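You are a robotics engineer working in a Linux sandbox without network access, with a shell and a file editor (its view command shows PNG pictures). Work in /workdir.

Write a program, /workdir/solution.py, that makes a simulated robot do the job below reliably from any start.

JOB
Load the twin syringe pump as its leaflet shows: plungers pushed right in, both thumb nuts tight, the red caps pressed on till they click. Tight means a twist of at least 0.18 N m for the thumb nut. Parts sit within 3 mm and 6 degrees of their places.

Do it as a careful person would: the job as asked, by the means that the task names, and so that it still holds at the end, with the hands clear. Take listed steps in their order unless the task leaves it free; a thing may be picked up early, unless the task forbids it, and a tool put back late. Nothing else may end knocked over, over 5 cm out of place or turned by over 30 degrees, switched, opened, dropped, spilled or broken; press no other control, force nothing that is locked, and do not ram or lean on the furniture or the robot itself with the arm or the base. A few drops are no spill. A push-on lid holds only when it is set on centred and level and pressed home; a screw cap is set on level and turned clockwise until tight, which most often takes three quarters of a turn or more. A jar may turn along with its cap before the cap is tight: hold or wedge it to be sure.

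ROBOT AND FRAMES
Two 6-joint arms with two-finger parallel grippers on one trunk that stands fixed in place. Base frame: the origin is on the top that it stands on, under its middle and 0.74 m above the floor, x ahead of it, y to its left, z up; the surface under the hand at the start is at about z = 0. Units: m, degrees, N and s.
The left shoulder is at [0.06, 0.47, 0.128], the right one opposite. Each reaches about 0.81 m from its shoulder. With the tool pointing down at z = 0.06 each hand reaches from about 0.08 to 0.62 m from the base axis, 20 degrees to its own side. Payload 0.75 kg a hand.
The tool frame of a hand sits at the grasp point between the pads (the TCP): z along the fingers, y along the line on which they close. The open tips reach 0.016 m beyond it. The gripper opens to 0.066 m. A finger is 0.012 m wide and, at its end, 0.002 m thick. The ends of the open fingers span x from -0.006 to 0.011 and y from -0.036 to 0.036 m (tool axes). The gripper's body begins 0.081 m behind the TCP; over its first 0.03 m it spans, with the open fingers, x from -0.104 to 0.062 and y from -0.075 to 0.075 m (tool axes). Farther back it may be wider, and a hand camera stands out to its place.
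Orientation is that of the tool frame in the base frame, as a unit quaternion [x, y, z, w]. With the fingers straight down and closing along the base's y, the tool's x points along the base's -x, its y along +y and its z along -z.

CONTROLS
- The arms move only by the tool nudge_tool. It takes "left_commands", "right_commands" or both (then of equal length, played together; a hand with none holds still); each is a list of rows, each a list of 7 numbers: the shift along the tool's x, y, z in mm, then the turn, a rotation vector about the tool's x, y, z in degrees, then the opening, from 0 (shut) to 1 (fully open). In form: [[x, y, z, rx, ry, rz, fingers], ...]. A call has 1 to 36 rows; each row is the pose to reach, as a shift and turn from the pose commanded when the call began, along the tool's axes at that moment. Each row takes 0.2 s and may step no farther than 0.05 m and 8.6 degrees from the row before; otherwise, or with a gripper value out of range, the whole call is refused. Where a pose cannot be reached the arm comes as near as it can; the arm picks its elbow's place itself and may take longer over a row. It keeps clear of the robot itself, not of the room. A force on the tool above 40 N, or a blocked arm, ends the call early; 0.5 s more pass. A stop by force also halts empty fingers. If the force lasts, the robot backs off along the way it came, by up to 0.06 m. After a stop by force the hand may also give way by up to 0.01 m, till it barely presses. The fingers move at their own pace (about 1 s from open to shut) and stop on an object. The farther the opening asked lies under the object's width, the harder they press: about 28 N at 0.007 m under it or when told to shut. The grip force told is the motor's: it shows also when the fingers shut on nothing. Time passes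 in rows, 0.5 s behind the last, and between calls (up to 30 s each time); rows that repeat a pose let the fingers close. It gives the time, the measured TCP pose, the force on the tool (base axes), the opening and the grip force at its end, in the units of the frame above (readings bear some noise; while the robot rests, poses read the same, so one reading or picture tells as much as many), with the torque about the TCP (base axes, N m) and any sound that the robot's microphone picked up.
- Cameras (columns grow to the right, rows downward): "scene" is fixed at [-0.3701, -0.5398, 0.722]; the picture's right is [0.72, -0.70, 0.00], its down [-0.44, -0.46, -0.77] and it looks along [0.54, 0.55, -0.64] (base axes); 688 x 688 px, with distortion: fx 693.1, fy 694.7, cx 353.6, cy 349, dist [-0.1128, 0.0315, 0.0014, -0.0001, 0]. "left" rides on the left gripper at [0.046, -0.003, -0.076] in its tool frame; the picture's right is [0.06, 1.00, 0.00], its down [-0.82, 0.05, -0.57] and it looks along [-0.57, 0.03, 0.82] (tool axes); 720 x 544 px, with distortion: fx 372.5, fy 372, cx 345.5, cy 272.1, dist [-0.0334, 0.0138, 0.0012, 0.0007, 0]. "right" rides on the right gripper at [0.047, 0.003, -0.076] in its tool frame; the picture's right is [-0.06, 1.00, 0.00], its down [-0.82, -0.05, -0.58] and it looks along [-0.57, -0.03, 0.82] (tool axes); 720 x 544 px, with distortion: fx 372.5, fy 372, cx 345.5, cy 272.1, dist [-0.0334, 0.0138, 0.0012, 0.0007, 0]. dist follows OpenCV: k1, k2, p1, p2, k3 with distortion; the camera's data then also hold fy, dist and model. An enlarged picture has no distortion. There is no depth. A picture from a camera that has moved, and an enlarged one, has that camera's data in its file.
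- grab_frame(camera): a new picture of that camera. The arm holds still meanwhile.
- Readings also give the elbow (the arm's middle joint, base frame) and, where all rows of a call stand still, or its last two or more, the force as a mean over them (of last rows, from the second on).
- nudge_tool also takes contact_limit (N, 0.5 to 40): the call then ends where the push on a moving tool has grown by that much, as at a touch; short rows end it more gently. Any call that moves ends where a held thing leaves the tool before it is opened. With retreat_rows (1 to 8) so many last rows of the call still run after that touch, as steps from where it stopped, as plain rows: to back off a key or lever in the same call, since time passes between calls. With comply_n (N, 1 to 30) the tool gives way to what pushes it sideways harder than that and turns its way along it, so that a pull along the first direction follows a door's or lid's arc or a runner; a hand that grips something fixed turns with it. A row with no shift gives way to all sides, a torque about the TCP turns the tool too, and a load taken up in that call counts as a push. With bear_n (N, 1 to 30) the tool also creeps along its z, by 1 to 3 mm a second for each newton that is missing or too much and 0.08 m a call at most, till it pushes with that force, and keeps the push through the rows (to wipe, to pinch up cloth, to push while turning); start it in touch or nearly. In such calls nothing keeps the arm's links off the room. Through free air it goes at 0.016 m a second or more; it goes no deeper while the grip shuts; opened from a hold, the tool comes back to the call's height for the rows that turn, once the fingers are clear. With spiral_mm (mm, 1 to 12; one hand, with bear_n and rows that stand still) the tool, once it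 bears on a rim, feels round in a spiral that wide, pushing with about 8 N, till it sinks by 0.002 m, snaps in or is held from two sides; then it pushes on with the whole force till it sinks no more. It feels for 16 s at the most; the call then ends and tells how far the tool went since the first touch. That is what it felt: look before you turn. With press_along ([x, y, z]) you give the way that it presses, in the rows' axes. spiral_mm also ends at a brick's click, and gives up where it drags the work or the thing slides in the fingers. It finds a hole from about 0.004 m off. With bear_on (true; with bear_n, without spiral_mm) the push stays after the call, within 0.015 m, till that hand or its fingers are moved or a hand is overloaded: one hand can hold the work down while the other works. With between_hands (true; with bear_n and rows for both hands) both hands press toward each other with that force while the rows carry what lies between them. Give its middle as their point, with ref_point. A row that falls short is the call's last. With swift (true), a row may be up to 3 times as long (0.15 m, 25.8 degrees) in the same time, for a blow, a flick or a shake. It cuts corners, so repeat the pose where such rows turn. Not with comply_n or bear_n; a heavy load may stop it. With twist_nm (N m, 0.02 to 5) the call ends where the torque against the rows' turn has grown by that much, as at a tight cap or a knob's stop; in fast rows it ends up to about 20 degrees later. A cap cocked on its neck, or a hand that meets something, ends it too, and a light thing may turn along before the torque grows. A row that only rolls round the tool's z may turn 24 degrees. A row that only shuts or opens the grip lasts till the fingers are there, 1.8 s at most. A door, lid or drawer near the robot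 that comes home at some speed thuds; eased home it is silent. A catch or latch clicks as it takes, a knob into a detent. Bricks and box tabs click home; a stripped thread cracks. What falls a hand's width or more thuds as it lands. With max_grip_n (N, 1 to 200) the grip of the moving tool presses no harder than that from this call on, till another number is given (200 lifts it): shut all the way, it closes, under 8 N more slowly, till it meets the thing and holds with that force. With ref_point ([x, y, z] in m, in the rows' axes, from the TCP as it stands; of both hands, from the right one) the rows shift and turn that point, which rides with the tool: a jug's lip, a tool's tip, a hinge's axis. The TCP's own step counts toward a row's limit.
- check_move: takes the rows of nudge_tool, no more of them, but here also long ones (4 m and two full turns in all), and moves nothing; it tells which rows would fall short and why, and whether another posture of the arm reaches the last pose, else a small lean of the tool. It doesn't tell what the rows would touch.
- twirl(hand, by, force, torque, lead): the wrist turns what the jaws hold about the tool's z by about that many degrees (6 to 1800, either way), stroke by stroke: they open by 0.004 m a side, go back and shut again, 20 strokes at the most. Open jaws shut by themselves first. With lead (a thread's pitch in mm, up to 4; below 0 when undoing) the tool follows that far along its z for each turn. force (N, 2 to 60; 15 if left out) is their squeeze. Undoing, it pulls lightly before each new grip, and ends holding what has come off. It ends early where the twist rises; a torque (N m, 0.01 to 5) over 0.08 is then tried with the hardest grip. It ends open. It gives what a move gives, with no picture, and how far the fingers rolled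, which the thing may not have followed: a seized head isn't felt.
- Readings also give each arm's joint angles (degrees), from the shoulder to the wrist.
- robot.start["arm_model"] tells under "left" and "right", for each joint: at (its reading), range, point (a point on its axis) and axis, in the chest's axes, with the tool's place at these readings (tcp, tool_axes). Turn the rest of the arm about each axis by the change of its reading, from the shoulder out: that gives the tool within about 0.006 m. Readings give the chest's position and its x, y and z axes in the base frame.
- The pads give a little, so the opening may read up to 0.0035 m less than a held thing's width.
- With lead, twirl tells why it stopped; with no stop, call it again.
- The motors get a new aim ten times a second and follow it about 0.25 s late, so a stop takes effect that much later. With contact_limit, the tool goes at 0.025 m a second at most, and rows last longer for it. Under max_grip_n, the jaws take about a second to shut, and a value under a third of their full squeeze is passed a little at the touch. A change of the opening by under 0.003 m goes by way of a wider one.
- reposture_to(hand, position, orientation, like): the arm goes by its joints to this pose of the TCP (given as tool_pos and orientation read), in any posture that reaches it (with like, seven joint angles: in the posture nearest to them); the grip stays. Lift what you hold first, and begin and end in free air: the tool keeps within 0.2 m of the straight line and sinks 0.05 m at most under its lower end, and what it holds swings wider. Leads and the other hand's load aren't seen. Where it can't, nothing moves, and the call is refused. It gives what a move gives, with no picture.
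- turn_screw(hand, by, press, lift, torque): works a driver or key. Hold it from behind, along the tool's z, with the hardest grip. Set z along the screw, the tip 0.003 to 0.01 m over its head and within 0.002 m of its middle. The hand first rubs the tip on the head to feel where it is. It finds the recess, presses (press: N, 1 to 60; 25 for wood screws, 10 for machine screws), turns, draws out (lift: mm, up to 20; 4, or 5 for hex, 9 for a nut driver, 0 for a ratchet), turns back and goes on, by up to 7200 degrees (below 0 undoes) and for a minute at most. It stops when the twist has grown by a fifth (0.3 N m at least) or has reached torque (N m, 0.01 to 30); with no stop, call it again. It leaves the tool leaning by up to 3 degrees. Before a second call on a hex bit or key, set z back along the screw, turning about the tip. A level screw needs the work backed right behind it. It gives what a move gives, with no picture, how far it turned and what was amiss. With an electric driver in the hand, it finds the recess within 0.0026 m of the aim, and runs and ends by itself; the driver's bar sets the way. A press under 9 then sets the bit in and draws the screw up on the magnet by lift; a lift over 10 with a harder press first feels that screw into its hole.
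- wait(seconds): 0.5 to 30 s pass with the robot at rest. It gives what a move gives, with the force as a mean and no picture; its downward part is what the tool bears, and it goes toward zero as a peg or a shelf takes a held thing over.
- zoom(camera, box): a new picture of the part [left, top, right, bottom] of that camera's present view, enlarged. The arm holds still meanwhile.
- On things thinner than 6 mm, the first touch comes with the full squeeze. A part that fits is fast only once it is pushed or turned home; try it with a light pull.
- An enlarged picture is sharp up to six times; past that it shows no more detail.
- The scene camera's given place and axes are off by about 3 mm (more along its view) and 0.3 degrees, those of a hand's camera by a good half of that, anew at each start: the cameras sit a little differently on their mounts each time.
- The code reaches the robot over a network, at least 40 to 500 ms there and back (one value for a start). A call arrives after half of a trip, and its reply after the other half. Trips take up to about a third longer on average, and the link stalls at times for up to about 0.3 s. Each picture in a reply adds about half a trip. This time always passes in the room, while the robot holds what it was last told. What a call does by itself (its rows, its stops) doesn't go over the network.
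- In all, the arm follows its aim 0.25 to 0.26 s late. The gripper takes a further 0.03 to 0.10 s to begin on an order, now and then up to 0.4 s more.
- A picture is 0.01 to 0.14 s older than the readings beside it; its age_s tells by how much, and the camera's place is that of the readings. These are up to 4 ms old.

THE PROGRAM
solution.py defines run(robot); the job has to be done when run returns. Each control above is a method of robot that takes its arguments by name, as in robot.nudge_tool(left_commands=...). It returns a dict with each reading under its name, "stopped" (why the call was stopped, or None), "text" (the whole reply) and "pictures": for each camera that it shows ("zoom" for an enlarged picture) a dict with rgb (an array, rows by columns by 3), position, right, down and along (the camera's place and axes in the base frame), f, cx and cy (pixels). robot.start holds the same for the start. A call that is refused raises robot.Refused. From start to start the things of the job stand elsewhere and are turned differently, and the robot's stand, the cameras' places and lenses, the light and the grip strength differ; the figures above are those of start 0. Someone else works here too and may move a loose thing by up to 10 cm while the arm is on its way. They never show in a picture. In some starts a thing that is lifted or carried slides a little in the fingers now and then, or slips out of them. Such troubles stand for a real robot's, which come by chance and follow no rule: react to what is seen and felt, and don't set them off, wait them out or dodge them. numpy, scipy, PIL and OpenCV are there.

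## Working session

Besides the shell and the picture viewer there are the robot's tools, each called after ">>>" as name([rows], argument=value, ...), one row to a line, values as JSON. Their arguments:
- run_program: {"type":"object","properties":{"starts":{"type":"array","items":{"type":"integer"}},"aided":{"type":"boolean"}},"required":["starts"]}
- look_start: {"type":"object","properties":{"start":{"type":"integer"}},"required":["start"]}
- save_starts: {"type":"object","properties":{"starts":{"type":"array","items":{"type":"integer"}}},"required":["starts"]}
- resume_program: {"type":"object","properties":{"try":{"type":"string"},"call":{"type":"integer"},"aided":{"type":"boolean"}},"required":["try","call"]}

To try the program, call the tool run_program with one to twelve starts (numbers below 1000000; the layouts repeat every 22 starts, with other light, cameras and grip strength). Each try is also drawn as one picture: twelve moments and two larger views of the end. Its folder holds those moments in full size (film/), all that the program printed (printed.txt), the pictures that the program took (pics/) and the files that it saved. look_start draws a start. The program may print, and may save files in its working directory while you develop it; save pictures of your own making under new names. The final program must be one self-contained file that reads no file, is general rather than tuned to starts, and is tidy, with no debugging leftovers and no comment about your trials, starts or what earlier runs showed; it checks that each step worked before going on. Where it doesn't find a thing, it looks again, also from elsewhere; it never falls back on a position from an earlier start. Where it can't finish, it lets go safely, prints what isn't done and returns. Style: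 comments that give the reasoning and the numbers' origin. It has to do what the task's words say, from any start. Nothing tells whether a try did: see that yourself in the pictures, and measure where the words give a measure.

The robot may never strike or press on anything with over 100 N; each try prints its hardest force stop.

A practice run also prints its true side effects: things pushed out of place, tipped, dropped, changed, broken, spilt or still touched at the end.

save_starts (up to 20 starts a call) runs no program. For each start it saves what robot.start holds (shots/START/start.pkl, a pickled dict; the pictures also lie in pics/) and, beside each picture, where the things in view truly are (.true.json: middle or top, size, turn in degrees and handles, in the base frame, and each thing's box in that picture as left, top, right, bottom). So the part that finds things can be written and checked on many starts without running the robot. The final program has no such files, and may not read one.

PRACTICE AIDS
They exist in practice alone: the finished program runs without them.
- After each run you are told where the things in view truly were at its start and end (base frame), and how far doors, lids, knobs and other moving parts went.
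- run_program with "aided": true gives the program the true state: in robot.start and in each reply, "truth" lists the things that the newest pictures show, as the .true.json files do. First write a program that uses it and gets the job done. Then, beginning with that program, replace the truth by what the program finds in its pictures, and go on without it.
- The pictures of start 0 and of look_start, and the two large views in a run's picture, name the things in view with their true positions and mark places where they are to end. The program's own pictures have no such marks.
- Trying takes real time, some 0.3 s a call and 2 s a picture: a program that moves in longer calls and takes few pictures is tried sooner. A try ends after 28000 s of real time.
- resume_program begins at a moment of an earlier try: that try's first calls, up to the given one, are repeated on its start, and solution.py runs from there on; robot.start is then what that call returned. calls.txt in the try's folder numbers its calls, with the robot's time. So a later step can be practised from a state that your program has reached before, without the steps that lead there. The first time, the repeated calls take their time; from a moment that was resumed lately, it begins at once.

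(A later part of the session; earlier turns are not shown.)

```bash
cd /workdir; sed -n 171,320p src/50_plan.py; cat src/55_find.py
```

```text
    ends = [sorted((most_upright(shape, lay, hold) for hold in end), key=lambda choice: choice[0])[:8] for end in ends]
    result = best, None, None
    if sum(end[0][0] for end in ends) + RELAY_COST >= best:
        return result
    spots = clear_spots(world, room, shape, lay, {end[0][1].arm for end in ends})
    least = sum(np.min([hold.cost + strain(hold.arm, spots @ tools[:, None]).min(0) for _, hold, tools in end], 0)
                for end in ends) + RELAY_COST
    for tried, n in enumerate(np.argsort(least)[:150]):
        if least[n] >= result[0] - 0.03 * tried:  # the longer the search, the more a spot has to promise
            break
        costs = [[hold.cost + stances(hold.arm, room, spots[n] @ tools, shape.widths[hold.grip] + gape, FROM_ABOVE[::2]).min()
                  for _, hold, tools in end] for end, gape in zip(ends, (LOOSE, WIDE))]
        cost = sum(map(min, costs)) + RELAY_COST
        if cost < result[0]:
            result = cost, spots[n], ends[0][np.argmin(costs[0])][1]
    return result


def stages(world, shape, pose, gives):
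    """The ways in which a part at this pose can usefully be laid down: for each the lay, the holds
    that can go on from there (none where it tips over by itself), and a cost for the moves to come."""
    def rank(pose):
        return next((k for k, lay in enumerate(shape.lays) if shape.alike(pose, lay)), len(shape.lays))
    yield shape.lays[0], [gives], 0
    anyhow = [Hold(0, arm, grip, None, None) for arm in world.arms for grip in range(len(shape.grips))]
    # Left the way up that it is, it can at least be put where there is room to turn it.
    for lay, further in [(lay, 12) for lay in shape.lays[1:rank(pose)]] + [
            (rest, 100) for rest in shape.rests[1:] if shape.alike(pose, rest)]:
        onward = [[hold._replace(cost=min(most_upright(shape, better, hold)[0] for better in shape.lays[:rank(lay)]))
                   for hold in anyhow]] if any(shape.alike(lay, rest) for rest in shape.rests) else []
        yield lay, onward, further


def plan(world, part, seat, approach, movable):
    """The next move of a part toward its seat: a hold and None to bring it there, or a hold and a
    spot to lay it down where a hand can take it as the seat needs. None and None if no hand fits."""
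    shape, room = part.shape, Room(world, part)
    gives = holds(world, room, shape, seat, shape.seating, LOOSE, approach)
    if not gives:
        raise Trouble(f'no hand can get at the place of the {part.name}')
    best = np.inf, None, None
    for count, gape, extra in ((shape.seating, WIDE, 0), (len(shape.grips), TIGHT, 4)):
        if best[0] < extra + RELAY_COST:
            break
        takes = [take._replace(cost=take.cost + extra) for take in holds(world, room, shape, part.pose(), count, gape, FROM_ABOVE)]
        choices = [(take.cost + give.cost, None, take) for take in takes for give in gives if take[1:3] == give[1:3]]
        best = min([best] + choices, key=lambda choice: choice[0])
        for lay, onward, further in stages(world, shape, part.pose(), gives) if takes and movable else ():
            cost, spot, take = relay(world, room, shape, lay, [takes] + onward, best[0] - further)
            if take:
                best = cost + further, spot, take
            if not extra:
                break
    if best[2]: say('plan', part.name, 'cost %.1f' % best[0], best[2].arm.name, 'grip', best[2].grip, 'gape %.0f' % ((best[2].opening - shape.widths[best[2].grip]) * 1e3), best[1] is not None and np.r_[best[1][:3, 3] * 1e3, best[1][2, :3]])
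    return best[2], best[1]


def set_aside(world, arm, wanted):
    """A tool pose at which a hand can lay its part down: as wanted, or else near there.

    A part that has pivoted far in the fingers goes down aslant, and drops level when let go.
    """
    part, shape, room = arm.load, arm.load.shape, Room(world, arm.load)
    places = itertools.chain([wanted[None]], (clear_spots(world, room, shape, lay, [arm]) for lay in shape.lays))
    for spots in places:
        spots, choices = (spots[:, None] @ shape.twins).reshape(-1, 4, 4), []
        for slant in (0, 15, -15, 30, -30, 50, -50) if len(spots) else ():
            tools = spots @ inv(part.local) @ spin(Y, slant)
            lowest = [apply(poses, shape.corners)[..., 2].min(1) for poses in (spots, tools @ part.local)]
            tools[:, 2, 3] += lowest[0] - lowest[1]
            cost = stances(arm, room, tools, arm.width + LOOSE, FROM_ABOVE) + (slant / 12) ** 2
            cost += np.linalg.norm(spots[:, :3, 3] - wanted[:3, 3], axis=1) / 0.2
            choices.append((cost.min(), tools[cost.argmin()]))
            cost, tool = min(choices, key=lambda choice: choice[0])
            if cost < 3:
                break
        if choices and np.isfinite(cost):
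            return tool
    raise Trouble(f'there is nowhere to lay the {part.name} down')


def tool_pose(point, facing, lean=0):
    """Fingers down, the camera looking toward the heading `facing`, the fingers leaning that way."""
    return shift(point) @ spin(Z, facing) @ spin(Y, 180 - lean)


def lookout(world, point, distance):
    """The arm and tool pose from which a hand's camera best sees a point, well above its fingers."""
    room, choices = Room(world), []
    for arm in (arm for arm in world.arms if arm.load is None):
        sighted = apply(arm.eye.local, distance * unit([0, -0.36, 1]))
        tools = np.array([tool_pose(point, facing, lean) @ shift(-sighted)
                          for facing in range(0, 360, 20) for lean in (-25, -10, 5, 20)])
        cost = strain(arm, tools) + np.where(room.clearance(arm, tools, FULL_OPENING) > 0.02, 0, np.inf)
        cost += np.abs(arm.angles_for(tools) - arm.angles).max(1) / 60
        choices.append((cost.min(), arm, tools[cost.argmin()]))
    cost, arm, tool = min(choices, key=lambda choice: choice[0])
    return (arm, tool) if np.isfinite(cost) else None


def raised(arm, angles, height):
    """A posture this much higher, drawn in toward the shoulder where the arm is too short."""
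    pose = shift(height * Z) @ arm.pose(angles)
    wrist = pose[:3, 3] - HAND * pose[:3, 2] - arm.shoulder
    out = np.hypot(*wrist[:2])
    pose[:2, 3] -= wrist[:2] / out * max(out - np.sqrt(max(0.57 ** 2 - wrist[2] ** 2, 0.01)), 0)
    return arm.angles_for(pose) if height else angles


def sweep(arm, stops):
    """Readings a row apart through these postures: at most 28 mm and 6.5 degrees, eased at the ends."""
    fine = np.concatenate([np.linspace(a, b, 24)[1:] for a, b in zip(stops, stops[1:])])
    fine = np.r_[stops[:1], fine]
    poses = [arm.forward(q) for q in fine]
    run = np.cumsum([0] + [max(d / 0.028, a / 6.5) + 1e-6 for d, a in map(apart, poses, poses[1:])])
    rows = int(run[-1]) + 4
    speed = np.minimum(np.minimum(np.arange(1, rows + 1), np.arange(rows, 0, -1)) / 3, 1)
    marks = np.cumsum(speed) / speed.sum() * run[-1]
    return np.transpose([np.interp(marks, run, joint) for joint in fine.T])


def route(world, arm, pose):
    """A free way to a tool pose: straight in the joints, over what lies between, or round the mast."""
    room = Room(world, arm.load, [other for other in world.arms if other is not arm])
    goal = arm.angles_for(pose)
    ends = room.clearance(arm, np.array([arm.pose(), pose]), arm.opening, arm.load)
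    best, heights = None, (0, .04, .09, .15, .22)
    for first, second, detour in sorted(itertools.product(heights, heights, (0, .1)), key=sum):
        stops = [arm.angles, raised(arm, arm.angles, first), raised(arm, goal, second), goal]
        if detour:
            halfway = arm.pose((stops[1] + stops[2]) / 2)
            halfway[0, 3] = 0.2  # between the mast and the leaflet
            stops.insert(2, arm.angles_for(halfway))
        path = sweep(arm, [stops[0], *np.clip(stops[1:], LOWEST, HIGHEST)])
        tools = np.array([arm.pose(q) for q in path])
        # Under way the arm trails and sags by a centimetre or two; near the ends less will do.
        gone = np.linalg.norm(tools[:, None, :3, 3] - [arm.pose()[:3, 3], pose[:3, 3]], axis=2)
        wanted = np.minimum((ends - 3 * MM + 0.25 * gone).min(1), 0.02)
        lacking = (wanted - room.clearance(arm, tools, arm.opening, arm.load)).max()
        if best is None or lacking < best[0]:
            best = lacking, path
        if lacking < 0:
            break
    if best[0] > 0.012:
        raise Trouble(f'there is no free way for the {arm.name} arm')
    return best[1]
# ----------------------------------------------------------------------------------------------
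# Finding: every way in which a thing could lie is scored by colour; edges then confirm the best.
# ----------------------------------------------------------------------------------------------

# The paints that colour alone tells apart, common ones first; the first three are grounds.
TELLING = ('mat', 'board', 'white', 'dark', 'blue', 'red', 'orange', 'green')
LABELS = np.array([TELLING.index(name) if name in TELLING else -1
                   for name in ({'bright': 'white', 'seal': 'white', 'knurled': 'dark'}.get(paint, paint) for paint in PAINTS)])


def tint(rgb):
    """Brightness and two colour ratios, as logarithms; the 0.04 keeps the grain of dark parts down."""
    red, green, blue = np.moveaxis(np.log(np.asarray(rgb, np.float32) + 0.04), -1, 0)
    return np.stack([(red + green + blue) / 3, red - green, blue - green], -1)


def paint_labels(picture):
    """The likeliest telling paint of each pixel, the mat being the measure of the light."""
    seen, paints = tint(cv2.blur(picture.rgb, (3, 3)) / 255), tint([PAINTS[name] for name in TELLING])
    mat = (np.abs(seen - paints[0]) < [0.7, 0.11, 0.11]).all(2) & (picture.hidden == 0)
    if mat.mean() > 0.02:
        seen += paints[0] - np.median(seen[mat], 0)
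    # Vivid paints vary more in their ratios than grey ones.
    vivid = 0.07 + 0.2 * np.hypot(*paints[:, 1:].T)
    misfits = [(((seen - paint) / np.float32([0.4, v, v])) ** 2).sum(2) + 3 * np.log(v) for paint, v in zip(paints, vivid)]
    labels = np.argmin(misfits, 0)
    # Greys go by brightness alone: against the mat the board is at +0.2, and dark things at -0.25 or less.
    greys = np.array([3, 1, 2])[np.digitize(seen[..., 0] - paints[0, 0], [-0.08, 0.4])]
    return np.where(picture.hidden > 0, -1, np.where(np.isin(labels, [1, 2, 3]), greys, labels))


def swatch(shape, rest):
    """Sample points of a lying shape: within each telling paint, and on a ring just outside it."""
    rng = np.random.default_rng(0)
    cell = np.abs(apply(rest, shape.corners)[:, :2]).max() / 50
    above = Picture(dict(rgb=np.zeros((160, 160, 3)), f=5 / cell, cx=80, cy=80, position=5 * Z,
                         right=X, down=-Y, along=-Z))
    pixels = np.indices((160, 160))[::-1].reshape(2, -1).T
    depth, paint, _ = cast(above, [(shape.solids, inv(above.given) @ rest)], pixels)
    top = np.maximum(5 - depth, 0).reshape(160, 160)
    points = np.c_[(pixels - 80) * [cell, -cell], np.maximum(top.ravel() - 3 * MM, 0)]
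    label = np.where(np.isfinite(depth), LABELS[paint], -1)
    inside = {k: rng.choice(points[label == k], 32) for k in np.unique(label[label >= 0])}
    margin = min(int(3 * MM / cell) + 3, 20)
    near, far = (cv2.dilate(top, cv2.getStructuringElement(cv2.MORPH_ELLIPSE, (2 * m + 1,) * 2)).ravel()
                 for m in (margin, margin + 2))
    return inside, rng.choice(np.c_[points[:, :2], far][(far > 0) & (near == 0)], 32)


def lay(places, points):
    """Points of a lying shape at each of many places (x, y, z, yaw in rad)."""
    x, y, z, yaw = places.T[..., None].astype(np.float32)
    u, v, w = points.T.astype(np.float32)
    return np.stack([x + np.cos(yaw) * u - np.sin(yaw) * v, y + np.sin(yaw) * u + np.cos(yaw) * v, z + w], -1)


class Finder:
    """Looks for things in one picture."""

    def __init__(self, world, picture, eye):
        self.world, self.picture, self.eye = world, picture, eye
        self.labels = paint_labels(picture)

    def evidence(self, label):
        """Where the picture shows a paint that no known thing accounts for."""
        shown = self.labels == label
        for thing in self.world.known():
            same = [solid for solid in thing.shape.solids
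                    if LABELS[PAINT_INDEX[solid.paint]] == label or thing.shape is LEAFLET]
            shown &= self.picture.silhouette(same, inv(self.eye.pose()) @ thing.pose()) == 0
        return shown

    def sampler(self, mask, blur):
        """A function that reads the mask, blurred by so many metres of the table, at points."""
        view, scale = inv(self.eye.pose()).astype(np.float32), self.picture.f / (1.2 * self.eye.pose()[2, 3])
        width = int(3 * blur * scale) | 3
        image = np.pad(cv2.blur(mask.astype(np.float32), (width, width)), 1)

        def read(points):
            u = np.clip(self.picture.project(apply(view, points)) + 1.5, 0, self.picture.size + 1).astype(int)
            return image[u[..., 1], u[..., 0]]
        return read

    def guesses(self, shape, rest, floor):
        """The best few (score, pose) of a shape that rests in this way on whatever is under it."""
        rng = np.random.default_rng(0)
        inside, ring = swatch(shape, rest)
        size = np.ptp(apply(rest, shape.corners)[:, :2], axis=0)
        step = np.clip(size.min() / 4, 0.004, 0.016)
        turn = min(2 * step / size.max(), 0.5)
        masks = [self.evidence(k) for k in inside] + [np.isin(self.labels, [k for k in range(3) if k not in inside])]
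        feet = np.concatenate(list(inside.values()))

        def score(places, blur, every=1):
            *paints, ground = [self.sampler(mask, blur) for mask in masks]
            places[:, 2] = 0 if shape in FIXTURES else floor(lay(places, feet[::2 * every])).max(1)
            shares = [read(lay(places, points[::every])).mean(1) for read, points in zip(paints, inside.values())]
            # Seen aslant, the thing itself may hide a point of the ring or its foot, but not both.
            around = np.maximum(*[ground(lay(places, ring[::every] * [1, 1, up])) for up in (0, 1)]).mean(1)
            # One picture leaves the height open, and lying high on something is the less likely.
            return np.prod(shares, 0) ** (1 / len(shares)) * (0.3 + 0.7 * around) * np.maximum(1 - 4 * places[:, 2], 0)

        # A first sieve: the centre of the shape's rarest paint has to fall near pixels of that paint.
        centre = inside[max(inside)].mean(0)
        grid = np.mgrid[tuple(slice(*ends, step) for ends in TABLE.T)].reshape(2, -1).T
        grid = grid[grid[:, 1] > self.world.mat_end]
        grid = np.c_[grid, centre[2] + floor(grid) * (shape not in FIXTURES)]
        eye = self.eye.pose()[:3, 3]
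        grid = grid[np.linalg.norm(grid - eye, axis=1) < 2 * eye[2]]  # farther off, the view is too flat
        promise = self.sampler(masks[-2], max(inside[max(inside)].std(0).max(), step))(grid)
        promise *= 0.1 + self.sampler(masks[-1], size.max() / 1.5)(grid)
        grid = grid[np.argsort(-promise)[:min((promise > 0.002).sum(), 1500)]]
        if not len(grid):
            return []
        yaws = np.arange(0, 2 * np.pi, turn)
        places = np.c_[np.repeat(grid, len(yaws), 0), np.tile(yaws, len(grid))]
        places[:, :2] = lay(places, -centre[None])[:, 0, :2]
        places = places[np.argsort(-score(places, step / 2.5, 4))[:2000]]
        for share, count in ((0.4, 24), (0.2, 10), (0.1, 6), (0, 6)):
            scores, kept = score(places, max(share * step, 1.5 * MM)), []
            order = np.argsort(-scores)
            while len(order) and len(kept) < count:
                kept.append(order[0])
                away = places[order] - places[order[0]]
                order = order[np.hypot(*away[:, :2].T) + np.abs(np.sin(away[:, 3] / 2)) * size.max()
                              > max(3 * step, size.max() / 4)]
            if share:
                places = np.repeat(places[kept], 80, 0)
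                places += share * rng.standard_normal(places.shape) * [step, step, 0, turn]
        return [(scores[k], shift(places[k, :3]) @ spin(Z, np.degrees(places[k, 3])) @ rest) for k in kept]

    def tipped(self, shape, pose, floor):
        """The pose into which a part tips where it lies over an edge, kept on its line of sight."""
        for _ in range(4):
            middle, (rise, *tilt) = apply(pose, shape.middle), slump(shape, pose, floor, 0.2)
            sight = middle - self.eye.pose()[:3, 3]
            pose = shift(middle + sight * rise / sight[2]) @ from_twist(np.r_[0, 0, 0, tilt, 0]) @ shift(-middle) @ pose
        return pose

    def find(self, thing, hints=()):
        """Gives a lost thing the pose that this picture bears out best, if any does.

        `hints` are poses that compete with those which the colours suggest.
        """
        shape, floor = thing.shape, Room(self.world).floor()
        # Things mostly lie the usual way up: another rest has to show clearly better.
        guesses = sorted([(score - 0.1 * (k > 0), pose) for k, rest in enumerate(shape.rests)
                          for score, pose in self.guesses(shape, rest, floor)
                          if all(np.linalg.norm(apply(pose, shape.middle) - decoy) > 0.015 for decoy in self.world.decoys)],
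                         key=lambda guess: -guess[0])
        # The pump and the board stand level, the leaflet as nearly as it is known; parts may lie on an edge.
        sink, rock = {PUMP: (.2, .05), BOARD: (.2, .05), LEAFLET: (1.5, .5)}.get(shape, (6, 5))
        doubt = spread([60, 60, sink], [rock, rock, 15])
        best, likeliest = None, guesses[0][0] if guesses else 0
        guesses = [guess for guess in guesses[:6] if guess[0] > max(0.2, 0.6 * likeliest)]
        for colour, pose in guesses[:4] if shape not in FIXTURES else ():
            tipped = self.tipped(shape, pose, floor)
            if apart(pose, tipped)[1] > 6:
                guesses.append((colour - 0.05, tipped))
        for colour, pose in guesses + [(likeliest, hint) for hint in hints]:
            own = adjoint(frame(pose[:3, :3].T, shape.middle))
            thing.put(pose, own @ doubt @ own.T)
            fit, gain = self.world.fit(self.picture, self.eye, [thing], self.world.known())
            merit = fit.refine([0]) + 0.5 * colour
            say('   guess', thing.name, 'colour %.2f support %.2f/%d' % (colour, fit.support[0], fit.count[0]), thing.middle() * 1e3, '%.0f' % heading(pose[:3, 0]), 'up', pose[2, :3] * 57.3)
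            if fit.support[0] > 0.55 and fit.count[0] > 8 and (best is None or merit > best[0]):
                best = merit, pose, own @ doubt @ own.T, fit, gain
        thing.lose()
        if best:
            thing.put(*best[1:3])
            self.world.adopt(*best[3:], self.eye, [thing])
            if shape not in FIXTURES:
                self.world.ground(thing)
        return thing.found
```

```bash
cd /workdir; cat src/60_task.py
```

```text
# ----------------------------------------------------------------------------------------------
# Handling: taking a part up, bringing it to a pose, letting it go.
# ----------------------------------------------------------------------------------------------

class Hands:
    def __init__(self, robot):
        self.robot, self.world = robot, World(robot)

    def go(self, arm, pose):
        arm.travel(route(self.world, arm, pose))

    def park(self, arm):
        pose = tool_pose([0.33, arm.shoulder[1], 0.33], 0)
        if apart(arm.pose(), pose)[0] > 0.04:
            self.go(arm, pose)

    def take_turn(self, arm):
        for other in self.world.arms:
            if other is not arm:
                self.park(other)

    def scan(self, eye, things, points=None, hints=()):
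        """One picture, searched for those of these things that are lost; true if none is left."""
        world = self.world
        picture = world.picture(eye, points, closest=6)
        world.match(picture, eye, world.landmarks)
        finder = Finder(world, picture, eye)
        return all([thing.found or finder.find(thing, hints) for thing in things])

    def hover(self, point, distance):
        """Brings a free hand's camera over a point; gives that camera, if any can get there."""
        view = lookout(self.world, point, distance)
        if view:
            self.take_turn(view[0])
            view[0].grip(FULL_OPENING)
            self.go(*view)
            return view[0].eye

    def search(self, things, near=None, hints=()):
        """Looks for lost things: where one was last, with the scene camera, then all over the table."""
        world = self.world

        def from_above(x, y, distance):
            eye = self.hover([x, y, 0.01], distance)
            return eye and self.scan(eye, things, hints=hints)
        if near is not None and from_above(*near[:2], 0.27):
            return
        for arm in world.arms:
            self.park(arm)
        for y0, y1 in ((-500, 50), (-100, 450)) if world.known() else ((-500, 450),):
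            if self.scan(world.scene, things, box('mat', -50, 480, y0, y1, 0, 60).corners, hints):
                return
        # Till the leaflet is known, the hands stay higher than its top.
        distance = 0.33 if world.known(LEAFLET) else 0.42
        for y, x in itertools.product((-0.36, -0.18, 0, 0.18, 0.36), (0.28, 0.08)):
            if from_above(x, y, distance):
                return
        raise Trouble('not found: ' + ', '.join(thing.name for thing in things if not thing.found))

    def orient(self, eye, cap):
        """A cap's outline is the same either way round, but its groove lies 2 mm off its middle,
        toward the open end. True if the groove shows."""
        picture = self.world.picture(eye, apply(cap.pose(), CAP.corners), closest=4)
        if not self.world.match(picture, eye, [cap]):
            return False
        pose = inv(eye.pose()) @ cap.pose()
        facing = 6.5 * MM * unit(inv(pose)[:3, 3] * [1, 0, 1])
        offsets = np.arange(-3.5, 3.5, 0.1) * MM
        rings = [rot(Y, a) @ facing + CAP.middle + np.outer(offsets, Y) for a in range(-40, 41, 10)]
        u = np.clip(picture.project(apply(pose, rings)) + 0.5, 0, picture.size - 1).astype(int)
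        red = picture.rgb[u[..., 1], u[..., 0], 0].mean(0)
        say('groove', offsets[red.argmin()] * 1e3, red.min() / np.median(red))
        if offsets[red.argmin()] > 0:
            cap.put(cap.pose() @ CAP.flip(Z), spread(2, 3))
        return red.min() < 0.9 * np.median(red)

    def locate(self, parts):
        """Finds parts and confirms each in a further, closer picture: two views also fix its height."""
        world, doubtful, near = self.world, list(parts), None
        world.decoys, fresh = [], set()
        for _ in range(len(parts) + 6):
            lost = [part for part in doubtful if not part.found]
            if lost:
                self.search(lost, near)
                fresh.update(lost)
            part = doubtful[0]
            near = part.middle()
            eye = self.hover(near, 0.2)
            if eye is None:
                raise Trouble(f'the {part.name} lies out of reach')
            picture = world.picture(eye)
            world.match(picture, eye, world.landmarks)
            for other in list(doubtful):
                seen = apply(inv(eye.pose()), other.middle())
                if np.linalg.norm(seen) < 0.3 and picture.shows(picture.project(seen), 40):
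                    other.loosen(lying(other.pose(), 1.5, 2, 1))
                    if world.match(picture, eye, [other]) and (other.shape is not CAP or self.orient(eye, other)):
                        doubtful.remove(other)
            if not doubtful:
                return
            if part in doubtful:
                part.lose()
                if not Finder(world, picture, eye).find(part) and part in fresh:
                    world.decoys.append(near)
                fresh.add(part)
        raise Trouble(f'the {doubtful[0].name} does not show clearly')

    def relocate(self, part, *hints):
        """Finds a part afresh. Moved along its length, it would still half fit where it was."""
        if part.found:
            near, hints = part.middle(), (part.pose(), *hints)
            part.lose()
            self.search([part], near, hints)
        self.locate([part])

    def survey(self):
        world = self.world
        for arm in world.arms:
            arm.grip(FULL_OPENING)
            arm.travel(sweep(arm, [arm.angles, raised(arm, arm.angles, max(0.33 - arm.pose()[2, 3], 0.01))]))
        for arm in world.arms:
            self.park(arm)
            world.calibrate(arm)
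        self.search(world.things[:3])
        world.mat_end = world.pump.middle()[1] - 0.62  # the pump stands that far from it
        self.locate(world.things[3:])

    def see(self, arm, thing, *landmarks):
        """Looks at a thing with a hand's camera; true if it and the first landmark are where expected."""
        points = None if landmarks else apply(thing.pose(), thing.shape.corners)
        # A pinch lets a part slide between the pads and pivot on them: mostly a little, at times far.
        for slide in (1, 6) if thing is arm.load else (0,):
            own = adjoint(inv(thing.local))
            thing.loosen(own @ spread([1, 0.1, 1], [0.2, 2, 0.2]) @ own.T * slide ** 2)
            seen = self.world.look(arm.eye, [thing, *landmarks], points, closest=1.3)
            if thing in seen:
                break
        return all(one in seen for one in (thing, *landmarks[:1]))

    def check(self, arm, thing, *landmarks):
        expected = thing.pose()
        if not self.see(arm, thing, *landmarks):
            names = ' and the '.join(one.name for one in (thing, *landmarks[:1]))
            raise Trouble(f'the picture does not show the {names} as expected')
        if apart(expected, thing.pose())[1] > 120:
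            raise Trouble(f'the {thing.name} is the other way round than it seemed')

    def reach(self, part, hold):
        """Brings the open fingers round a part, looking at it three times on the way down."""
        arm, arm.width = hold.arm, part.shape.widths[hold.grip]

        def tool(height):
            return shift(height * Z) @ part.pose() @ hold.twin @ part.shape.grips[hold.grip]
        self.take_turn(arm)
        arm.grip(hold.opening)
        self.go(arm, tool(0.055))
        for height, within in ((0.055, 8 * MM), (0.022, (hold.opening - arm.width) / 8), (0, 1 * MM)):
            arm.settle(tool(height), within)
            self.check(arm, part)
        for _ in range(2):
            arm.settle(tool(0), 1 * MM)
            if apart(arm.pose(), tool(0))[0] < 3.5 * MM:
                return
        raise Trouble(f'the fingers do not get round the {part.name}')

    def pick(self, part, hold):
        arm = hold.arm
        self.reach(part, hold)
        arm.grip(0)
        arm.load, arm.source = part, part.pose()
        # As the pads shut they may turn it and it may pivot on them, but it hardly rolls between them.
        own = adjoint(frame((inv(part.pose() @ hold.twin) @ arm.pose())[:3, :3]))
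        part.put(part.pose() @ hold.twin, own @ spread(1.5, [0.8, 2, 2]) @ own.T, arm)
        if not arm.holding():
            raise Trouble(f'the fingers have not closed on the {part.name}')

    def lift(self, arm):
        arm.travel(arm.line(shift(0.05 * Z) @ arm.pose(), 8 * MM))
        self.check(arm, arm.load)
        say('held', arm.load.local[:3, 3] * 1e3, arm.opening, arm.reply[arm.name + '_finger_force'])

    def let_go(self, arm):
        part, arm.load = arm.load, None
        part.put(part.pose(), spread(1.5, 2))
        arm.grip(arm.width + LOOSE)

    def withdraw(self, arm):
        arm.travel(arm.line(shift(0.045 * Z) @ arm.pose(), 8 * MM))

    def lay_down(self, arm, wanted):
        """Lowers the held part till something bears it, at the wanted pose or on a free spot near it."""
        part = arm.load
        for _ in range(3):
            tool, held = set_aside(self.world, arm, wanted), part.local
            self.go(arm, shift(0.045 * Z) @ tool)
            self.check(arm, part)
            if apart(held, part.local)[1] < 4:  # else it has pivoted on the way
                break
        tool = tool @ held @ inv(part.local)
        for height in (0.028, 0.012):
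            arm.travel(arm.line(shift(height * Z) @ tool))
        arm.push(shift(-0.008 * Z) @ tool, -Z, 6, apply(part.local, part.shape.middle))
        self.let_go(arm)
        if abs(arm.pose()[2, 1]) > 0.3:  # one finger is under the part: it has to slide out
            arm.travel(arm.line(arm.pose() @ shift(-0.02 * Z)))
        self.withdraw(arm)

    def fetch(self, part, seat, approach):
        """Gets a part into a hand that can bring it to its seat, by way of the table if need be."""
        for _ in range(6):
            hold, spot = plan(self.world, part, seat, approach, movable=True)
            if hold is None:
                raise Trouble(f'no hand can take the {part.name} as it lies')
            self.pick(part, hold)
            self.lift(hold.arm)
            if spot is None:
                return hold.arm
            self.lay_down(hold.arm, spot)
            if not self.see(hold.arm, part):
                self.relocate(part)
        raise Trouble(f'the {part.name} does not come to lie as a hand needs it')

    def free(self, arm):
        """Empties a hand after some trouble, and takes it up and away."""
        if arm.load and arm.holding():
            self.lay_down(arm, arm.source)
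        elif arm.load:
            self.let_go(arm)
        elif arm.fingers == 0:
            arm.grip(arm.opening + LOOSE)
        if arm.pose()[2, 3] < 0.15:
            self.withdraw(arm)

    def recover(self):
        """Clears the hands after some trouble, and makes sure of the pump and the board."""
        world = self.world
        for arm in world.arms:
            self.free(arm)
        for arm in world.arms:
            self.park(arm)
        picture = world.picture(world.scene, box('mat', -50, 480, -500, 450, 0, 60).corners)
        seen = world.match(picture, world.scene, world.landmarks)
        for landmark in world.landmarks:
            if landmark not in seen:
                near = landmark.middle() if landmark.found else None
                landmark.lose()
                self.search([landmark], near)
```

```bash
cd /workdir; cat src/70_job.py; cat dev/tail.py dev/x1.py dev/x3.py dev/x5.py dev/r.py
```

```text
# ----------------------------------------------------------------------------------------------
# The job, in the leaflet's order.
# ----------------------------------------------------------------------------------------------

class Seat:
    """A part's place on the pump, in mm in the pump's frame, and how the part gets there.

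    It goes in along `way`, led by its point `nose`. At `gap` short of the place it is still 3 to
    4 mm clear of everything. It has to be aimed to within `fit`, may be pushed with `force` (N),
    and is home when it is seen less than `slack` short: caught on anything, it would be more.
    """

    def __init__(self, shape, place, way, gap, fit, slack, force=10, nose=(0, 0, 0)):
        self.shape, self.pose, self.way, self.force = shape, shift(np.array(place) * MM), way, force
        self.gap, self.fit, self.slack, self.nose = gap * MM, fit * MM, slack * MM, np.array(nose) * MM


# A nut drops over its stud's pilot to a height of 100 mm, and is tight 6 mm further down.
NUT_TRAVEL = 5.8 * MM
# N m: the 0.18 that is asked, a fifth more for the wrist's gears, and three times a mean reading's
# scatter. A weak grip slips before that; then two strokes that reach the first two terms will do.
TIGHT_TWIST, SLIP_TWIST = 0.27, 0.22
SEATS = ([Seat(BARREL, (x, -5.5, 75), -Z, 12, 1, 2.5) for x in (-34, 34)]
         + [Seat(BAR, (0, 12, 85.2), -Z, 24, 1.3, 3), Seat(NUT, (0, 12, 100), -Z, 9, 0.9, 2)]
         + [Seat(PLUNGER, (x, -49.5, 75.3), Y, 89, 0.9, 1.5, 5, (0, 125, 0)) for x in (-34, 34)]
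         + [Seat(YOKE, (0, -66.2, 59.2), -Z, 50, 1.2, 3), Seat(NUT, (0, -66.2, 100), -Z, 9, 0.9, 2)]
         + [Seat(CAP, (x, 86, 75), -Y, 11, 1, 2, 7) for x in (-34, 34)])


class Job(Hands):
    def __init__(self, robot):
        super().__init__(robot)
        self.done, self.troubled, self.troubles = [], None, collections.Counter()

    def goal(self, seat, short=0.0):
        return self.world.pump.pose() @ shift(-seat.way * short) @ seat.pose

    def approach(self, seat):
        """Shifts from a seat at which the hand has to be free: on its way in, and up from there."""
        way = self.world.pump.pose()[:3, :3] @ seat.way
        return [-way * short for short in (0, seat.gap / 2, seat.gap + 0.03)] + [0.03 * Z]

    def offset(self, part, seat):
        """How far a part's middle is short of its place, and how far to the side of it."""
        offset = apply(inv(self.goal(seat)), part.middle()) - part.shape.middle
        return -offset @ seat.way, np.linalg.norm(np.cross(offset, seat.way))

    def engaged(self, part, seat):
        """Whether a part is on its way into a seat, so that it can only go in or out along it."""
        short, aside = self.offset(part, seat)
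        return -0.01 < short < seat.gap - 3 * MM and aside < 5 * MM

    def stance(self, arm, seat, twins):
        """The twin of the held part with which the hand is best placed at the seat."""
        part = arm.load
        tools = self.goal(seat) @ twins @ inv(part.local)
        cost = stances(arm, Room(self.world, part), tools, arm.width + 0.002, self.approach(seat))
        if not np.isfinite(cost.min()):
            raise Trouble(f'the {part.name} sits in the hand so that it cannot go to its place')
        return twins[cost.argmin()]

    def aim(self, arm, seat, twin, landmarks):
        """Brings the held part to the mouth of its seat, by looks and moves."""
        part, nose = arm.load, apply(inv(twin), seat.nose)
        way = self.goal(seat)[:3, :3] @ seat.way
        # A run-up in one direction takes the play out of the joints.
        for extra, within in [(20, 5 * MM), (9, 3 * MM)] + [(0, 0.85 * seat.fit)] * 5:
            def goal():
                return self.goal(seat, seat.gap + extra * MM) @ twin @ inv(part.local)
            arm.settle(goal(), within, apply(part.local, nose), way)
            # The fingers hide much of the pump: one poor picture of it is no reason to give up.
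            if not self.see(arm, part, *landmarks) and extra < 20:
                self.check(arm, part, *landmarks)
            self.stance(arm, seat, twin[None])
            miss = arm.miss(goal(), apply(part.local, nose), way)
            say('align', miss / MM, step_between(goal(), arm.pose())[3:] * 57.3)
            if not extra and np.linalg.norm(miss) < seat.fit and apart(goal(), arm.pose())[1] < 1.5:
                return

    def drive(self, arm, seat, twin, landmarks):
        """Pushes the held part on into its seat, while that gains ground. True if it is home."""
        part, way = arm.load, self.goal(seat)[:3, :3] @ seat.way
        short = self.offset(part, seat)[0]
        # The first stretch goes straight on as it was aimed; after that the seat guides the part.
        past = 4 * MM if seat.way[1] else 1 * MM  # what goes in downward needs no pressing
        goal = shift(way * min(short + past, 0.06)) @ arm.pose()
        while True:
            before, arm.sounds = short, []
            left = arm.push(goal, way, seat.force, apply(part.local @ inv(twin), seat.nose))
            if arm.sounds[-1:] == ['snap']:
                return True
            self.check(arm, part, *landmarks)
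            short, aside = self.offset(part, seat)
            say('  == pushed left %.1f short %.1f aside %.1f' % (left / MM, short / MM, aside / MM))
            if short < seat.slack and aside < 4 * MM and seat.shape is not CAP:
                return True
            if before - short < 2 * MM:
                return False
            goal = self.goal(seat, -4 * MM) @ twin @ inv(part.local)

    def insert(self, arm, seat):
        """Brings the held part into its seat; where it catches, it is drawn back and aimed anew."""
        part, way = arm.load, self.goal(seat)[:3, :3] @ seat.way
        # Plungers and caps go onto a barrel, which has some play in its saddles.
        landmarks = [self.world.pump] + [barrel for barrel in self.world.known(BARREL)
                                         if seat.way[1] and self.offset(barrel, seat)[1] < 0.01]
        twin = self.stance(arm, seat, part.shape.twins)
        if not self.engaged(part, seat):
            self.go(arm, self.goal(seat, seat.gap + 0.035) @ twin @ inv(part.local))
        for _ in range(4):
            home = False
            try:
                if not self.engaged(part, seat):
                    self.aim(arm, seat, twin, landmarks)
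                home = self.drive(arm, seat, twin, landmarks)
                if home:
                    return
            finally:
                if not home and arm.holding():
                    back = seat.gap + 0.03 - self.offset(part, seat)[0]
                    arm.travel(arm.line(shift(-way * back) @ arm.pose(), 5 * MM))
        raise Trouble(f'the {part.name} does not go into its place')

    def stroke(self, arm, stride, friction):
        """Turns a gripped nut till the wrist's range ends, the nut is tight or the pads slip round it.
        Gives the highest twist that three readings in a row bear out."""
        twists, borne_out, step, anchor = [0, 0], 0, 5, arm.pose()
        while arm.angles[5] < 150 and borne_out < TIGHT_TWIST:
            twists.append(arm.roll(min(step, 156 - arm.angles[5])) - friction)
            borne_out, level = max(borne_out, np.mean(twists[-3:])), max(twists[-2:])
            if level < 0.1:
                step, anchor = stride, arm.pose()
            else:
                step = np.clip((TIGHT_TWIST - level) / 0.012, 2, 15)
            if apart(anchor, arm.pose())[0] > 2 * MM or arm.opening < arm.width - 4 * MM:  # slipping pads walk off
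                break
        say(friction, np.round(twists, 2).tolist())
        return borne_out

    def tighten(self, arm, nut, seat):
        """Screws a nut down its stud in strokes of the wrist, taking a new grip for each."""
        running, reached = [], [0, 0]
        for _ in range(14):
            arm.roll(-158 - arm.angles[5])
            running += [arm.roll(3) for _ in range(1 if running else 3)]
            nut.loosen(spread([0.1, 0.1, 1], 0.1))
            self.check(arm, nut, self.world.pump)
            height, tool = self.offset(nut, seat)[0], arm.pose()
            say('stroke', height * 1e3, self.offset(nut, seat)[1] * 1e3)
            upright = frame(turn_onto(tool[:3, 2], -Z) @ tool[:3, :3], self.goal(seat, height + 0.02)[:3, 3])
            if np.linalg.norm(arm.miss(upright, 0.012 * Z, Z)) > 6 * MM:
                raise Trouble('the fingers have slid off the thumb nut')
            arm.settle(upright, 1 * MM, 0.012 * Z, Z)
            arm.grip(0)
            # At the end the twist can rise by 0.3 N m in 18 degrees, so the last two turns go in short steps.
            stride = 156 if height > 2.3 * MM - NUT_TRAVEL and max(reached) < 0.1 else 15
            reached = sorted([*reached, self.stroke(arm, stride, np.mean(running))])
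            arm.grip(arm.width + LOOSE)
            if reached[-1] >= TIGHT_TWIST or reached[-2] >= SLIP_TWIST:
                return
        raise Trouble('the thumb nut does not get tight')

    def install(self, part, seat):
        pump, goal, approach = self.world.pump, self.goal(seat), self.approach(seat)
        if self.engaged(part, seat):
            hold, _ = plan(self.world, part, goal, approach, movable=False)
            if hold is None:
                raise Trouble(f'no hand can get at the {part.name} in its place')
            arm = hold.arm
            # A nut may be on its thread already: it must not be pulled at.
            (self.reach if seat.shape is NUT else self.pick)(part, hold)
        else:
            arm = self.fetch(part, goal, approach)
        if arm.load:
            self.insert(arm, seat)
            self.let_go(arm)
        part.put(part.pose(), spread(1.5, 2), pump)
        if seat.shape is NUT:
            self.tighten(arm, part, seat)
        self.withdraw(arm)
        self.check(arm, part, pump)
        short, aside = self.offset(part, seat)
        say('  == released', part.name, short * 1e3, aside * 1e3, arm.sounds)
        short += NUT_TRAVEL * (seat.shape is NUT)
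        if seat.shape is CAP and arm.sounds[-1:] != ['snap']:
            raise Trouble('the cap has popped off its catch again')
        if short > seat.slack + 0.5 * MM or aside > 3.5 * MM:
            raise Trouble(f'the {part.name} is {np.hypot(short, aside) / MM:.0f} mm off its place')

    def choose(self, seat):
        """The part for a seat: one that is in it already, else the least troubled, else the nearest."""
        def rank(part):
            if not part.found:
                return True, self.troubles[part], 1
            return (not self.engaged(part, seat), self.troubles[part],
                    np.linalg.norm(part.middle() - self.goal(seat)[:3, 3]))
        return min((part for part in self.world.things if part.shape is seat.shape and part not in self.done), key=rank)

    def review(self, part):
        """Looks at things anew after trouble with a part. Till the bar is on, the barrels lie loose."""
        loose = self.done[:] if len(self.done) < 3 else []
        self.recover()
        self.relocate(part, self.goal(SEATS[len(self.done)]))  # it may have dropped into its seat
        if loose:
            self.locate(loose)
        for barrel, seat in zip(loose, SEATS):
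            if np.abs(self.offset(barrel, seat)).max() > 4 * MM:
                self.done = self.done[:SEATS.index(seat)]
            else:
                barrel.put(barrel.pose(), spread(1.5, 2), self.world.pump)

    def step(self):
        """Fills the next seat. After trouble it looks at things anew, and may go on with a like part."""
        part = self.troubled
        try:
            if part:
                self.review(part)
            seat = SEATS[len(self.done)]
            part = self.choose(seat)
            if not part.found:
                self.locate([part])
            self.install(part, seat)
            self.done.append(part)
            self.troubled = None
        except Trouble as trouble:
            say('TROUBLE', trouble)
            self.troubles[part] += 1
            if self.troubles[part] > 7:
                raise
            print(f'trying again: {trouble}')
            self.troubled = part

    def work(self):
        self.survey()
        while len(self.done) < len(SEATS):
            self.step()

    def finish(self):
        for arm in self.world.arms:
            try:
                self.free(arm)
                self.park(arm)
            except Trouble as trouble:
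                print(f'the {arm.name} hand is not clear: {trouble}')


def run(robot):
    job = Job(robot)
    try:
        job.work()
    except Trouble as trouble:
        print(f'giving up: {trouble}')
    job.finish()
    for seat in SEATS[len(job.done):]:
        print(f'not done: {seat.shape.name}')

# ======================================================================= DEV TAIL
import sys, os, time, pickle
sys.path.insert(0, '/workdir/dev')
np.set_printoptions(precision=1, suppress=True, linewidth=170)
DEV = dict(calls=0, pic=0, t0=time.time(), fit=None, quiet=False)
def say(*a):
    with open('log.txt', 'a') as o: print('[%d]' % DEV['calls'], *a, file=o)
class Spy:
    def __init__(s, robot): s._r = robot; s.start = robot.start; s.Refused = robot.Refused
    def __getattr__(s, n):
        f = getattr(s._r, n)
        def g(**k):
            r = f(**k); DEV['calls'] += 1; DEV['last'] = r
            with open('replies.txt', 'a') as o: o.write('--- %d %s %s\n%s\n' % (DEV['calls'], n, {a: b for a, b in k.items() if 'commands' not in a}, r['text']))
            if r.get('stopped'): say('STOPPED', n, r['stopped'])
            for l in r['text'].split('\n'):
                if 'sound' in l or 'heard' in l: say('SOUND', l)
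            return r
        return g
def draw(fit, gap=3):
    pic = fit.picture; im = pic.rgb.copy(); im[pic.hidden > 0] = im[pic.hidden > 0] // 4 * 3 + np.uint8([20, 0, 20])
    try:
        e = Edges(pic, fit.placed(), list(range(len(fit.things))), gap); u, _ = fit.linearise(e)
        for p, s in zip(u, e.signed): cv2.circle(im, tuple(np.round(p).astype(int)), 0, (255, 0, 255) if s else (0, 255, 255), 1)
    except Exception as x: pass
    return im
U6 = np.r_[1e3, 1e3, 1e3, 57.3, 57.3, 57.3]
_fit, _match, _picture = World.fit, World.match, World.picture
def fit_(s, *a, **k):
    r = _fit(s, *a, **k); DEV['fit'] = r[0]; DEV['fits'].append((r[0], [t.name for t in a[2]])); return r
def picture_(s, eye, *a, **k):
    p = _picture(s, eye, *a, **k); os.makedirs('v', exist_ok=True)
    DEV['shot'] = DEV['last']['pictures']['zoom']
    return p
def match_(s, picture, eye, things, *a, **k):
    DEV['fits'] = []; t = time.time(); b = {x: inv(eye.pose()) @ x.pose() for x in s.known()}; e0 = eye.pose()
    seen = _match(s, picture, eye, things, *a, **k)
    txt = ' | '.join(' '.join('%s %.2f/%d' % (n[:5], f.support[i], f.count[i]) for i, n in enumerate(names)) for f, names in DEV['fits'])
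    say('look', eye.name, txt, 'cam', step_between(e0, eye.pose()) * U6, '%.1fs' % (time.time() - t))
    if DEV['fits']: cv2.imwrite('v/%04d.jpg' % DEV['calls'], draw(DEV['fit'])[..., ::-1], [cv2.IMWRITE_JPEG_QUALITY, 92])
    with open('v/%04d.pkl' % DEV['calls'], 'wb') as o:
        sh = {k: v for k, v in DEV['shot'].items() if k != 'rgb'}
        pickle.dump(dict(shot=sh, jpg=cv2.imencode('.jpg', picture.rgb[..., ::-1], [cv2.IMWRITE_JPEG_QUALITY, 97, cv2.IMWRITE_JPEG_SAMPLING_FACTOR, cv2.IMWRITE_JPEG_SAMPLING_FACTOR_444])[1], eye=eye.name, cam=eye.pose(), mount=eye.local,
            opening=eye.parent.opening if eye.parent else None, angles=eye.parent.angles if eye.parent else None,
            things=[(x.name, inv(eye.pose()) @ x.pose(), b.get(x), x in seen, x.parent.name if x.parent else None) for x in s.known()]), o)
    return seen
DEV['fits'] = []
World.fit, World.match, World.picture = fit_, match_, picture_
SHAPES = {k: v for k, v in globals().items() if isinstance(v, Shape)}
CLASSES = {k: v for k, v in globals().items() if isinstance(v, type) and v.__module__ == Shape.__module__}
def save(job, tag):
    class P(pickle.Pickler):
        def persistent_id(s, o):
            if isinstance(o, Spy): return 'robot'
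            if isinstance(o, Shape): return [k for k, v in SHAPES.items() if v is o][0]
            if isinstance(o, type) and CLASSES.get(o.__name__) is o: return 'class ' + o.__name__
    os.makedirs('ck', exist_ok=True)
    w = job.world
    for a in w.arms: a.reply = {k: v for k, v in a.reply.items() if k != 'pictures'}
    with open('ck/%d.pkl' % DEV['calls'], 'wb') as o: P(o).dump((job, {k: v for k, v in w.robot.start.items()} if not os.path.exists('ck/start') else None))
    if not os.path.exists('ck/start'): open('ck/start', 'w').write(str(DEV['calls']))
    say('CHECKPOINT', tag)
def load(path, robot):
    class U(pickle.Unpickler):
        def persistent_load(s, k): return robot if k == 'robot' else CLASSES[k[6:]] if k.startswith('class ') else SHAPES[k]
    d = os.path.dirname(path)
    robot.start = U(open(d + '/' + open(d + '/start').read() + '.pkl', 'rb')).load()[1]
    DEV['calls'] = int(os.path.basename(path)[:-4])
    job = U(open(path, 'rb')).load()[0]
    for o, d in [(job, dict(troubled=None, troubles=collections.Counter())), (job.world, dict(decoys=[], mat_end=job.world.pump.middle()[1] - .62))] + [(a, dict(width=None, source=None)) for a in job.world.arms]:
        for k, v in d.items():
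            if not hasattr(o, k): setattr(o, k, v)
    return job
def truth_init(w, tr):
    def put(shape, T, d): [t for t in w.things if t.shape is shape and not t.found][0].put(T, d)
    bs = [np.array(t['centre']) for t in tr if t['name'] == 'syringe barrel']
    for t in tr:
        c = np.array(t['centre']); n = t['name']
        if n == 'syringe pump': put(PUMP, shift(c * [1, 1, 0] + [0, 0, .007]), spread([1, 1, .1], [.05, .05, .3]))
        if n == 'syringe barrel': put(BARREL, shift(c - [0, .0495, 0]), spread([1, 1, 1], [1, .1, 1]))
        if n == 'plunger': put(PLUNGER, shift(c - [0, .0625, 0]), spread([1, 1, 1], [1, .1, 1]))
        if n == 'tip cap': put(CAP, shift(c - [0, .011, 0]), spread([1, 1, 1], [1, .1, 1]))
        if n == 'thumb nut': put(NUT, shift(c - [0, 0, .007]), spread(1, [1 + t['tilt'], 1 + t['tilt'], .1]))
        if n == 'clamp bar': put(BAR, frame(rot(Z, t['yaw'] + 90), c - [0, 0, .0045]), spread(1, 1 + t['tilt']))
        if n == 'pusher yoke': put(YOKE, frame(rot(Z, t['yaw'] + 90), c) @ shift([0, -.007, -.0175]), spread(1, 1 + t['tilt']))
    put(BOARD, shift(np.mean(bs, 0) * [1, 1, 0] + [.055, -.091, 0]), spread([2, 2, .1], [.05, .05, 1.5]))

_send=Arm.send
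def send_(s,aims,**k):
    aims=list(aims); b=(s.aim,s.angles); r=_send(s,aims,**k)
    w=np.r_[s.reply[s.name+'_force'],s.reply[s.name+'_ft_torque']]
    with open('joints.pkl','ab') as o: pickle.dump(dict(call=DEV['calls'],arm=s.name,aim0=b[0],q0=b[1],aims=np.array(aims),q=s.angles,tau=-np.degrees(s.jacobian(np.zeros(3)).T@w),load=s.load and s.load.name,stop=r,tag=DEV.get('tag')),o)
    return r
Arm.send=send_
def status(job,thing,tag=''):
    T=inv(job.world.pump.pose())@thing.pose(); say('  ==',tag,thing.name,T[:3,3]*1e3,'y',T[:3,1]*57.3,'z',T[:3,2]*57.3)
def S(*p): return shift(np.array(p)*MM)
def begin(robot):
    job=Job(Spy(robot)); job.survey(); return job
def snap(job,eye,points,closest):
    job.world.match(job.world.picture(eye,points,closest),eye,[])
_run=run; _step=Job.step
CAP_TROUBLES=5
def step_(s):
    if sum(s.troubles.values())>=CAP_TROUBLES: raise Trouble('dev cap')
    save(s,'seat %d %s'%(len(s.done),SEATS[len(s.done)].shape.name)); _step(s)
Job.step=step_
def run(robot):
    try: _run(Spy(robot))
    except Exception:
        import traceback; say('CRASH',traceback.format_exc()); raise
    say('END')
# drop test: the fingers are opened at a random row of a loaded move; a seat that keeps failing is skipped
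import random
_run=run; _step=Job.step; _follow=Arm.follow; _go=Hands.go
DROPS=3
def go_(s,arm,pose):
    k=len(s.done)
    if arm.load and k in DEV['plan'] and random.random()<.65:
        DEV['plan'].remove(k); path=route(s.world,arm,pose); cut=random.randrange(1,len(path)+1)
        arm.travel(path[:cut]); say('DROP',arm.load.name,'row',cut,'of',len(path),'at',arm.load.middle()*1e3)
        arm.grip(arm.width+.008); arm.grip(0)
        raise Trouble('test drop')
    _go(s,arm,pose)
Hands.go=go_
def truth(tag,name):
    r=DEV['robot'].grab_frame(camera='scene'); key={'barrel':'barrel','cap':'tip cap','yoke':'yoke'}.get(name,name)
    say('TRUTH',tag,[(np.round(np.array(t['centre'])*1e3).tolist(),t.get('yaw'),t.get('tilt')) for t in r.get('truth',[]) if key in t['name']])
_relocate=Hands.relocate
def relocate_(s,part,*h):
    truth('before',part.name); _relocate(s,part,*h); T=part.pose(); say('RELOCATED',part.name,part.middle()*1e3,'up in its axes',T[2,:3]*100)
Hands.relocate=relocate_
def step_(s):
    k=len(s.done); DEV['tries'][k]+=1
    if DEV['tries'][k]>5:
        say('SKIP seat',k)
        part=s.troubled or s.choose(SEATS[k]); s.recover(); s.done.append(part); s.troubled=None; return
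    save(s,'seat %d %s'%(k,SEATS[k].shape.name)); _step(s)
Job.step=step_
def run(robot):
    random.seed(str(robot.start['left_tool_pos'])+SEED)
    DEV['plan']=[random.choice([3,7])]+random.sample([0,1,2,4,5,6,8,9],DROPS-1); DEV['tries']=collections.Counter(); DEV['robot']=Spy(robot); say('DROPS AT',DEV['plan'],os.getcwd())
    try: _run(DEV['robot'])
    except Exception:
        import traceback; say('CRASH',traceback.format_exc()); raise
    say('END')
SEED='a'
import sys,glob,re
for d in sorted(glob.glob('/workdir/runs/%s*'%sys.argv[1])):
    L=open(d+'/log.txt').read().split('\n'); out=[]
    for l in L:
        if 'CHECKPOINT' in l: out.append('\n  '+re.sub('CHECKPOINT seat ','',l))
        elif '== released' in l: w=l.split(); k=[i for i,x in enumerate(w) if re.match(r'-?\d+\.\d',x)]; out.append('ok(%.1f,%.1f)'%(float(w[k[0]]),float(w[k[1]])))
        elif '== pushed' in l: w=l.split(); out.append('p%s/%s'%(w[-3],w[-1]))
        elif ' held ' in l: out.append('H')
        elif 'stroke' in l: out.append('s')
        elif 'SOUND' in l: out.append('<%s>'%l.split('heard:')[-1].strip())
        elif ' DROP ' in l or 'SKIP' in l or 'TRUTH' in l or 'RELOCATED' in l or 'TROUBLE' in l or 'STOPPED' in l or 'CRASH' in l or 'END' in l: out.append(l[:150])
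    print(d.split('/')[-1],' '.join(out))
    p=open(d+'/printed.txt').read().strip()
```

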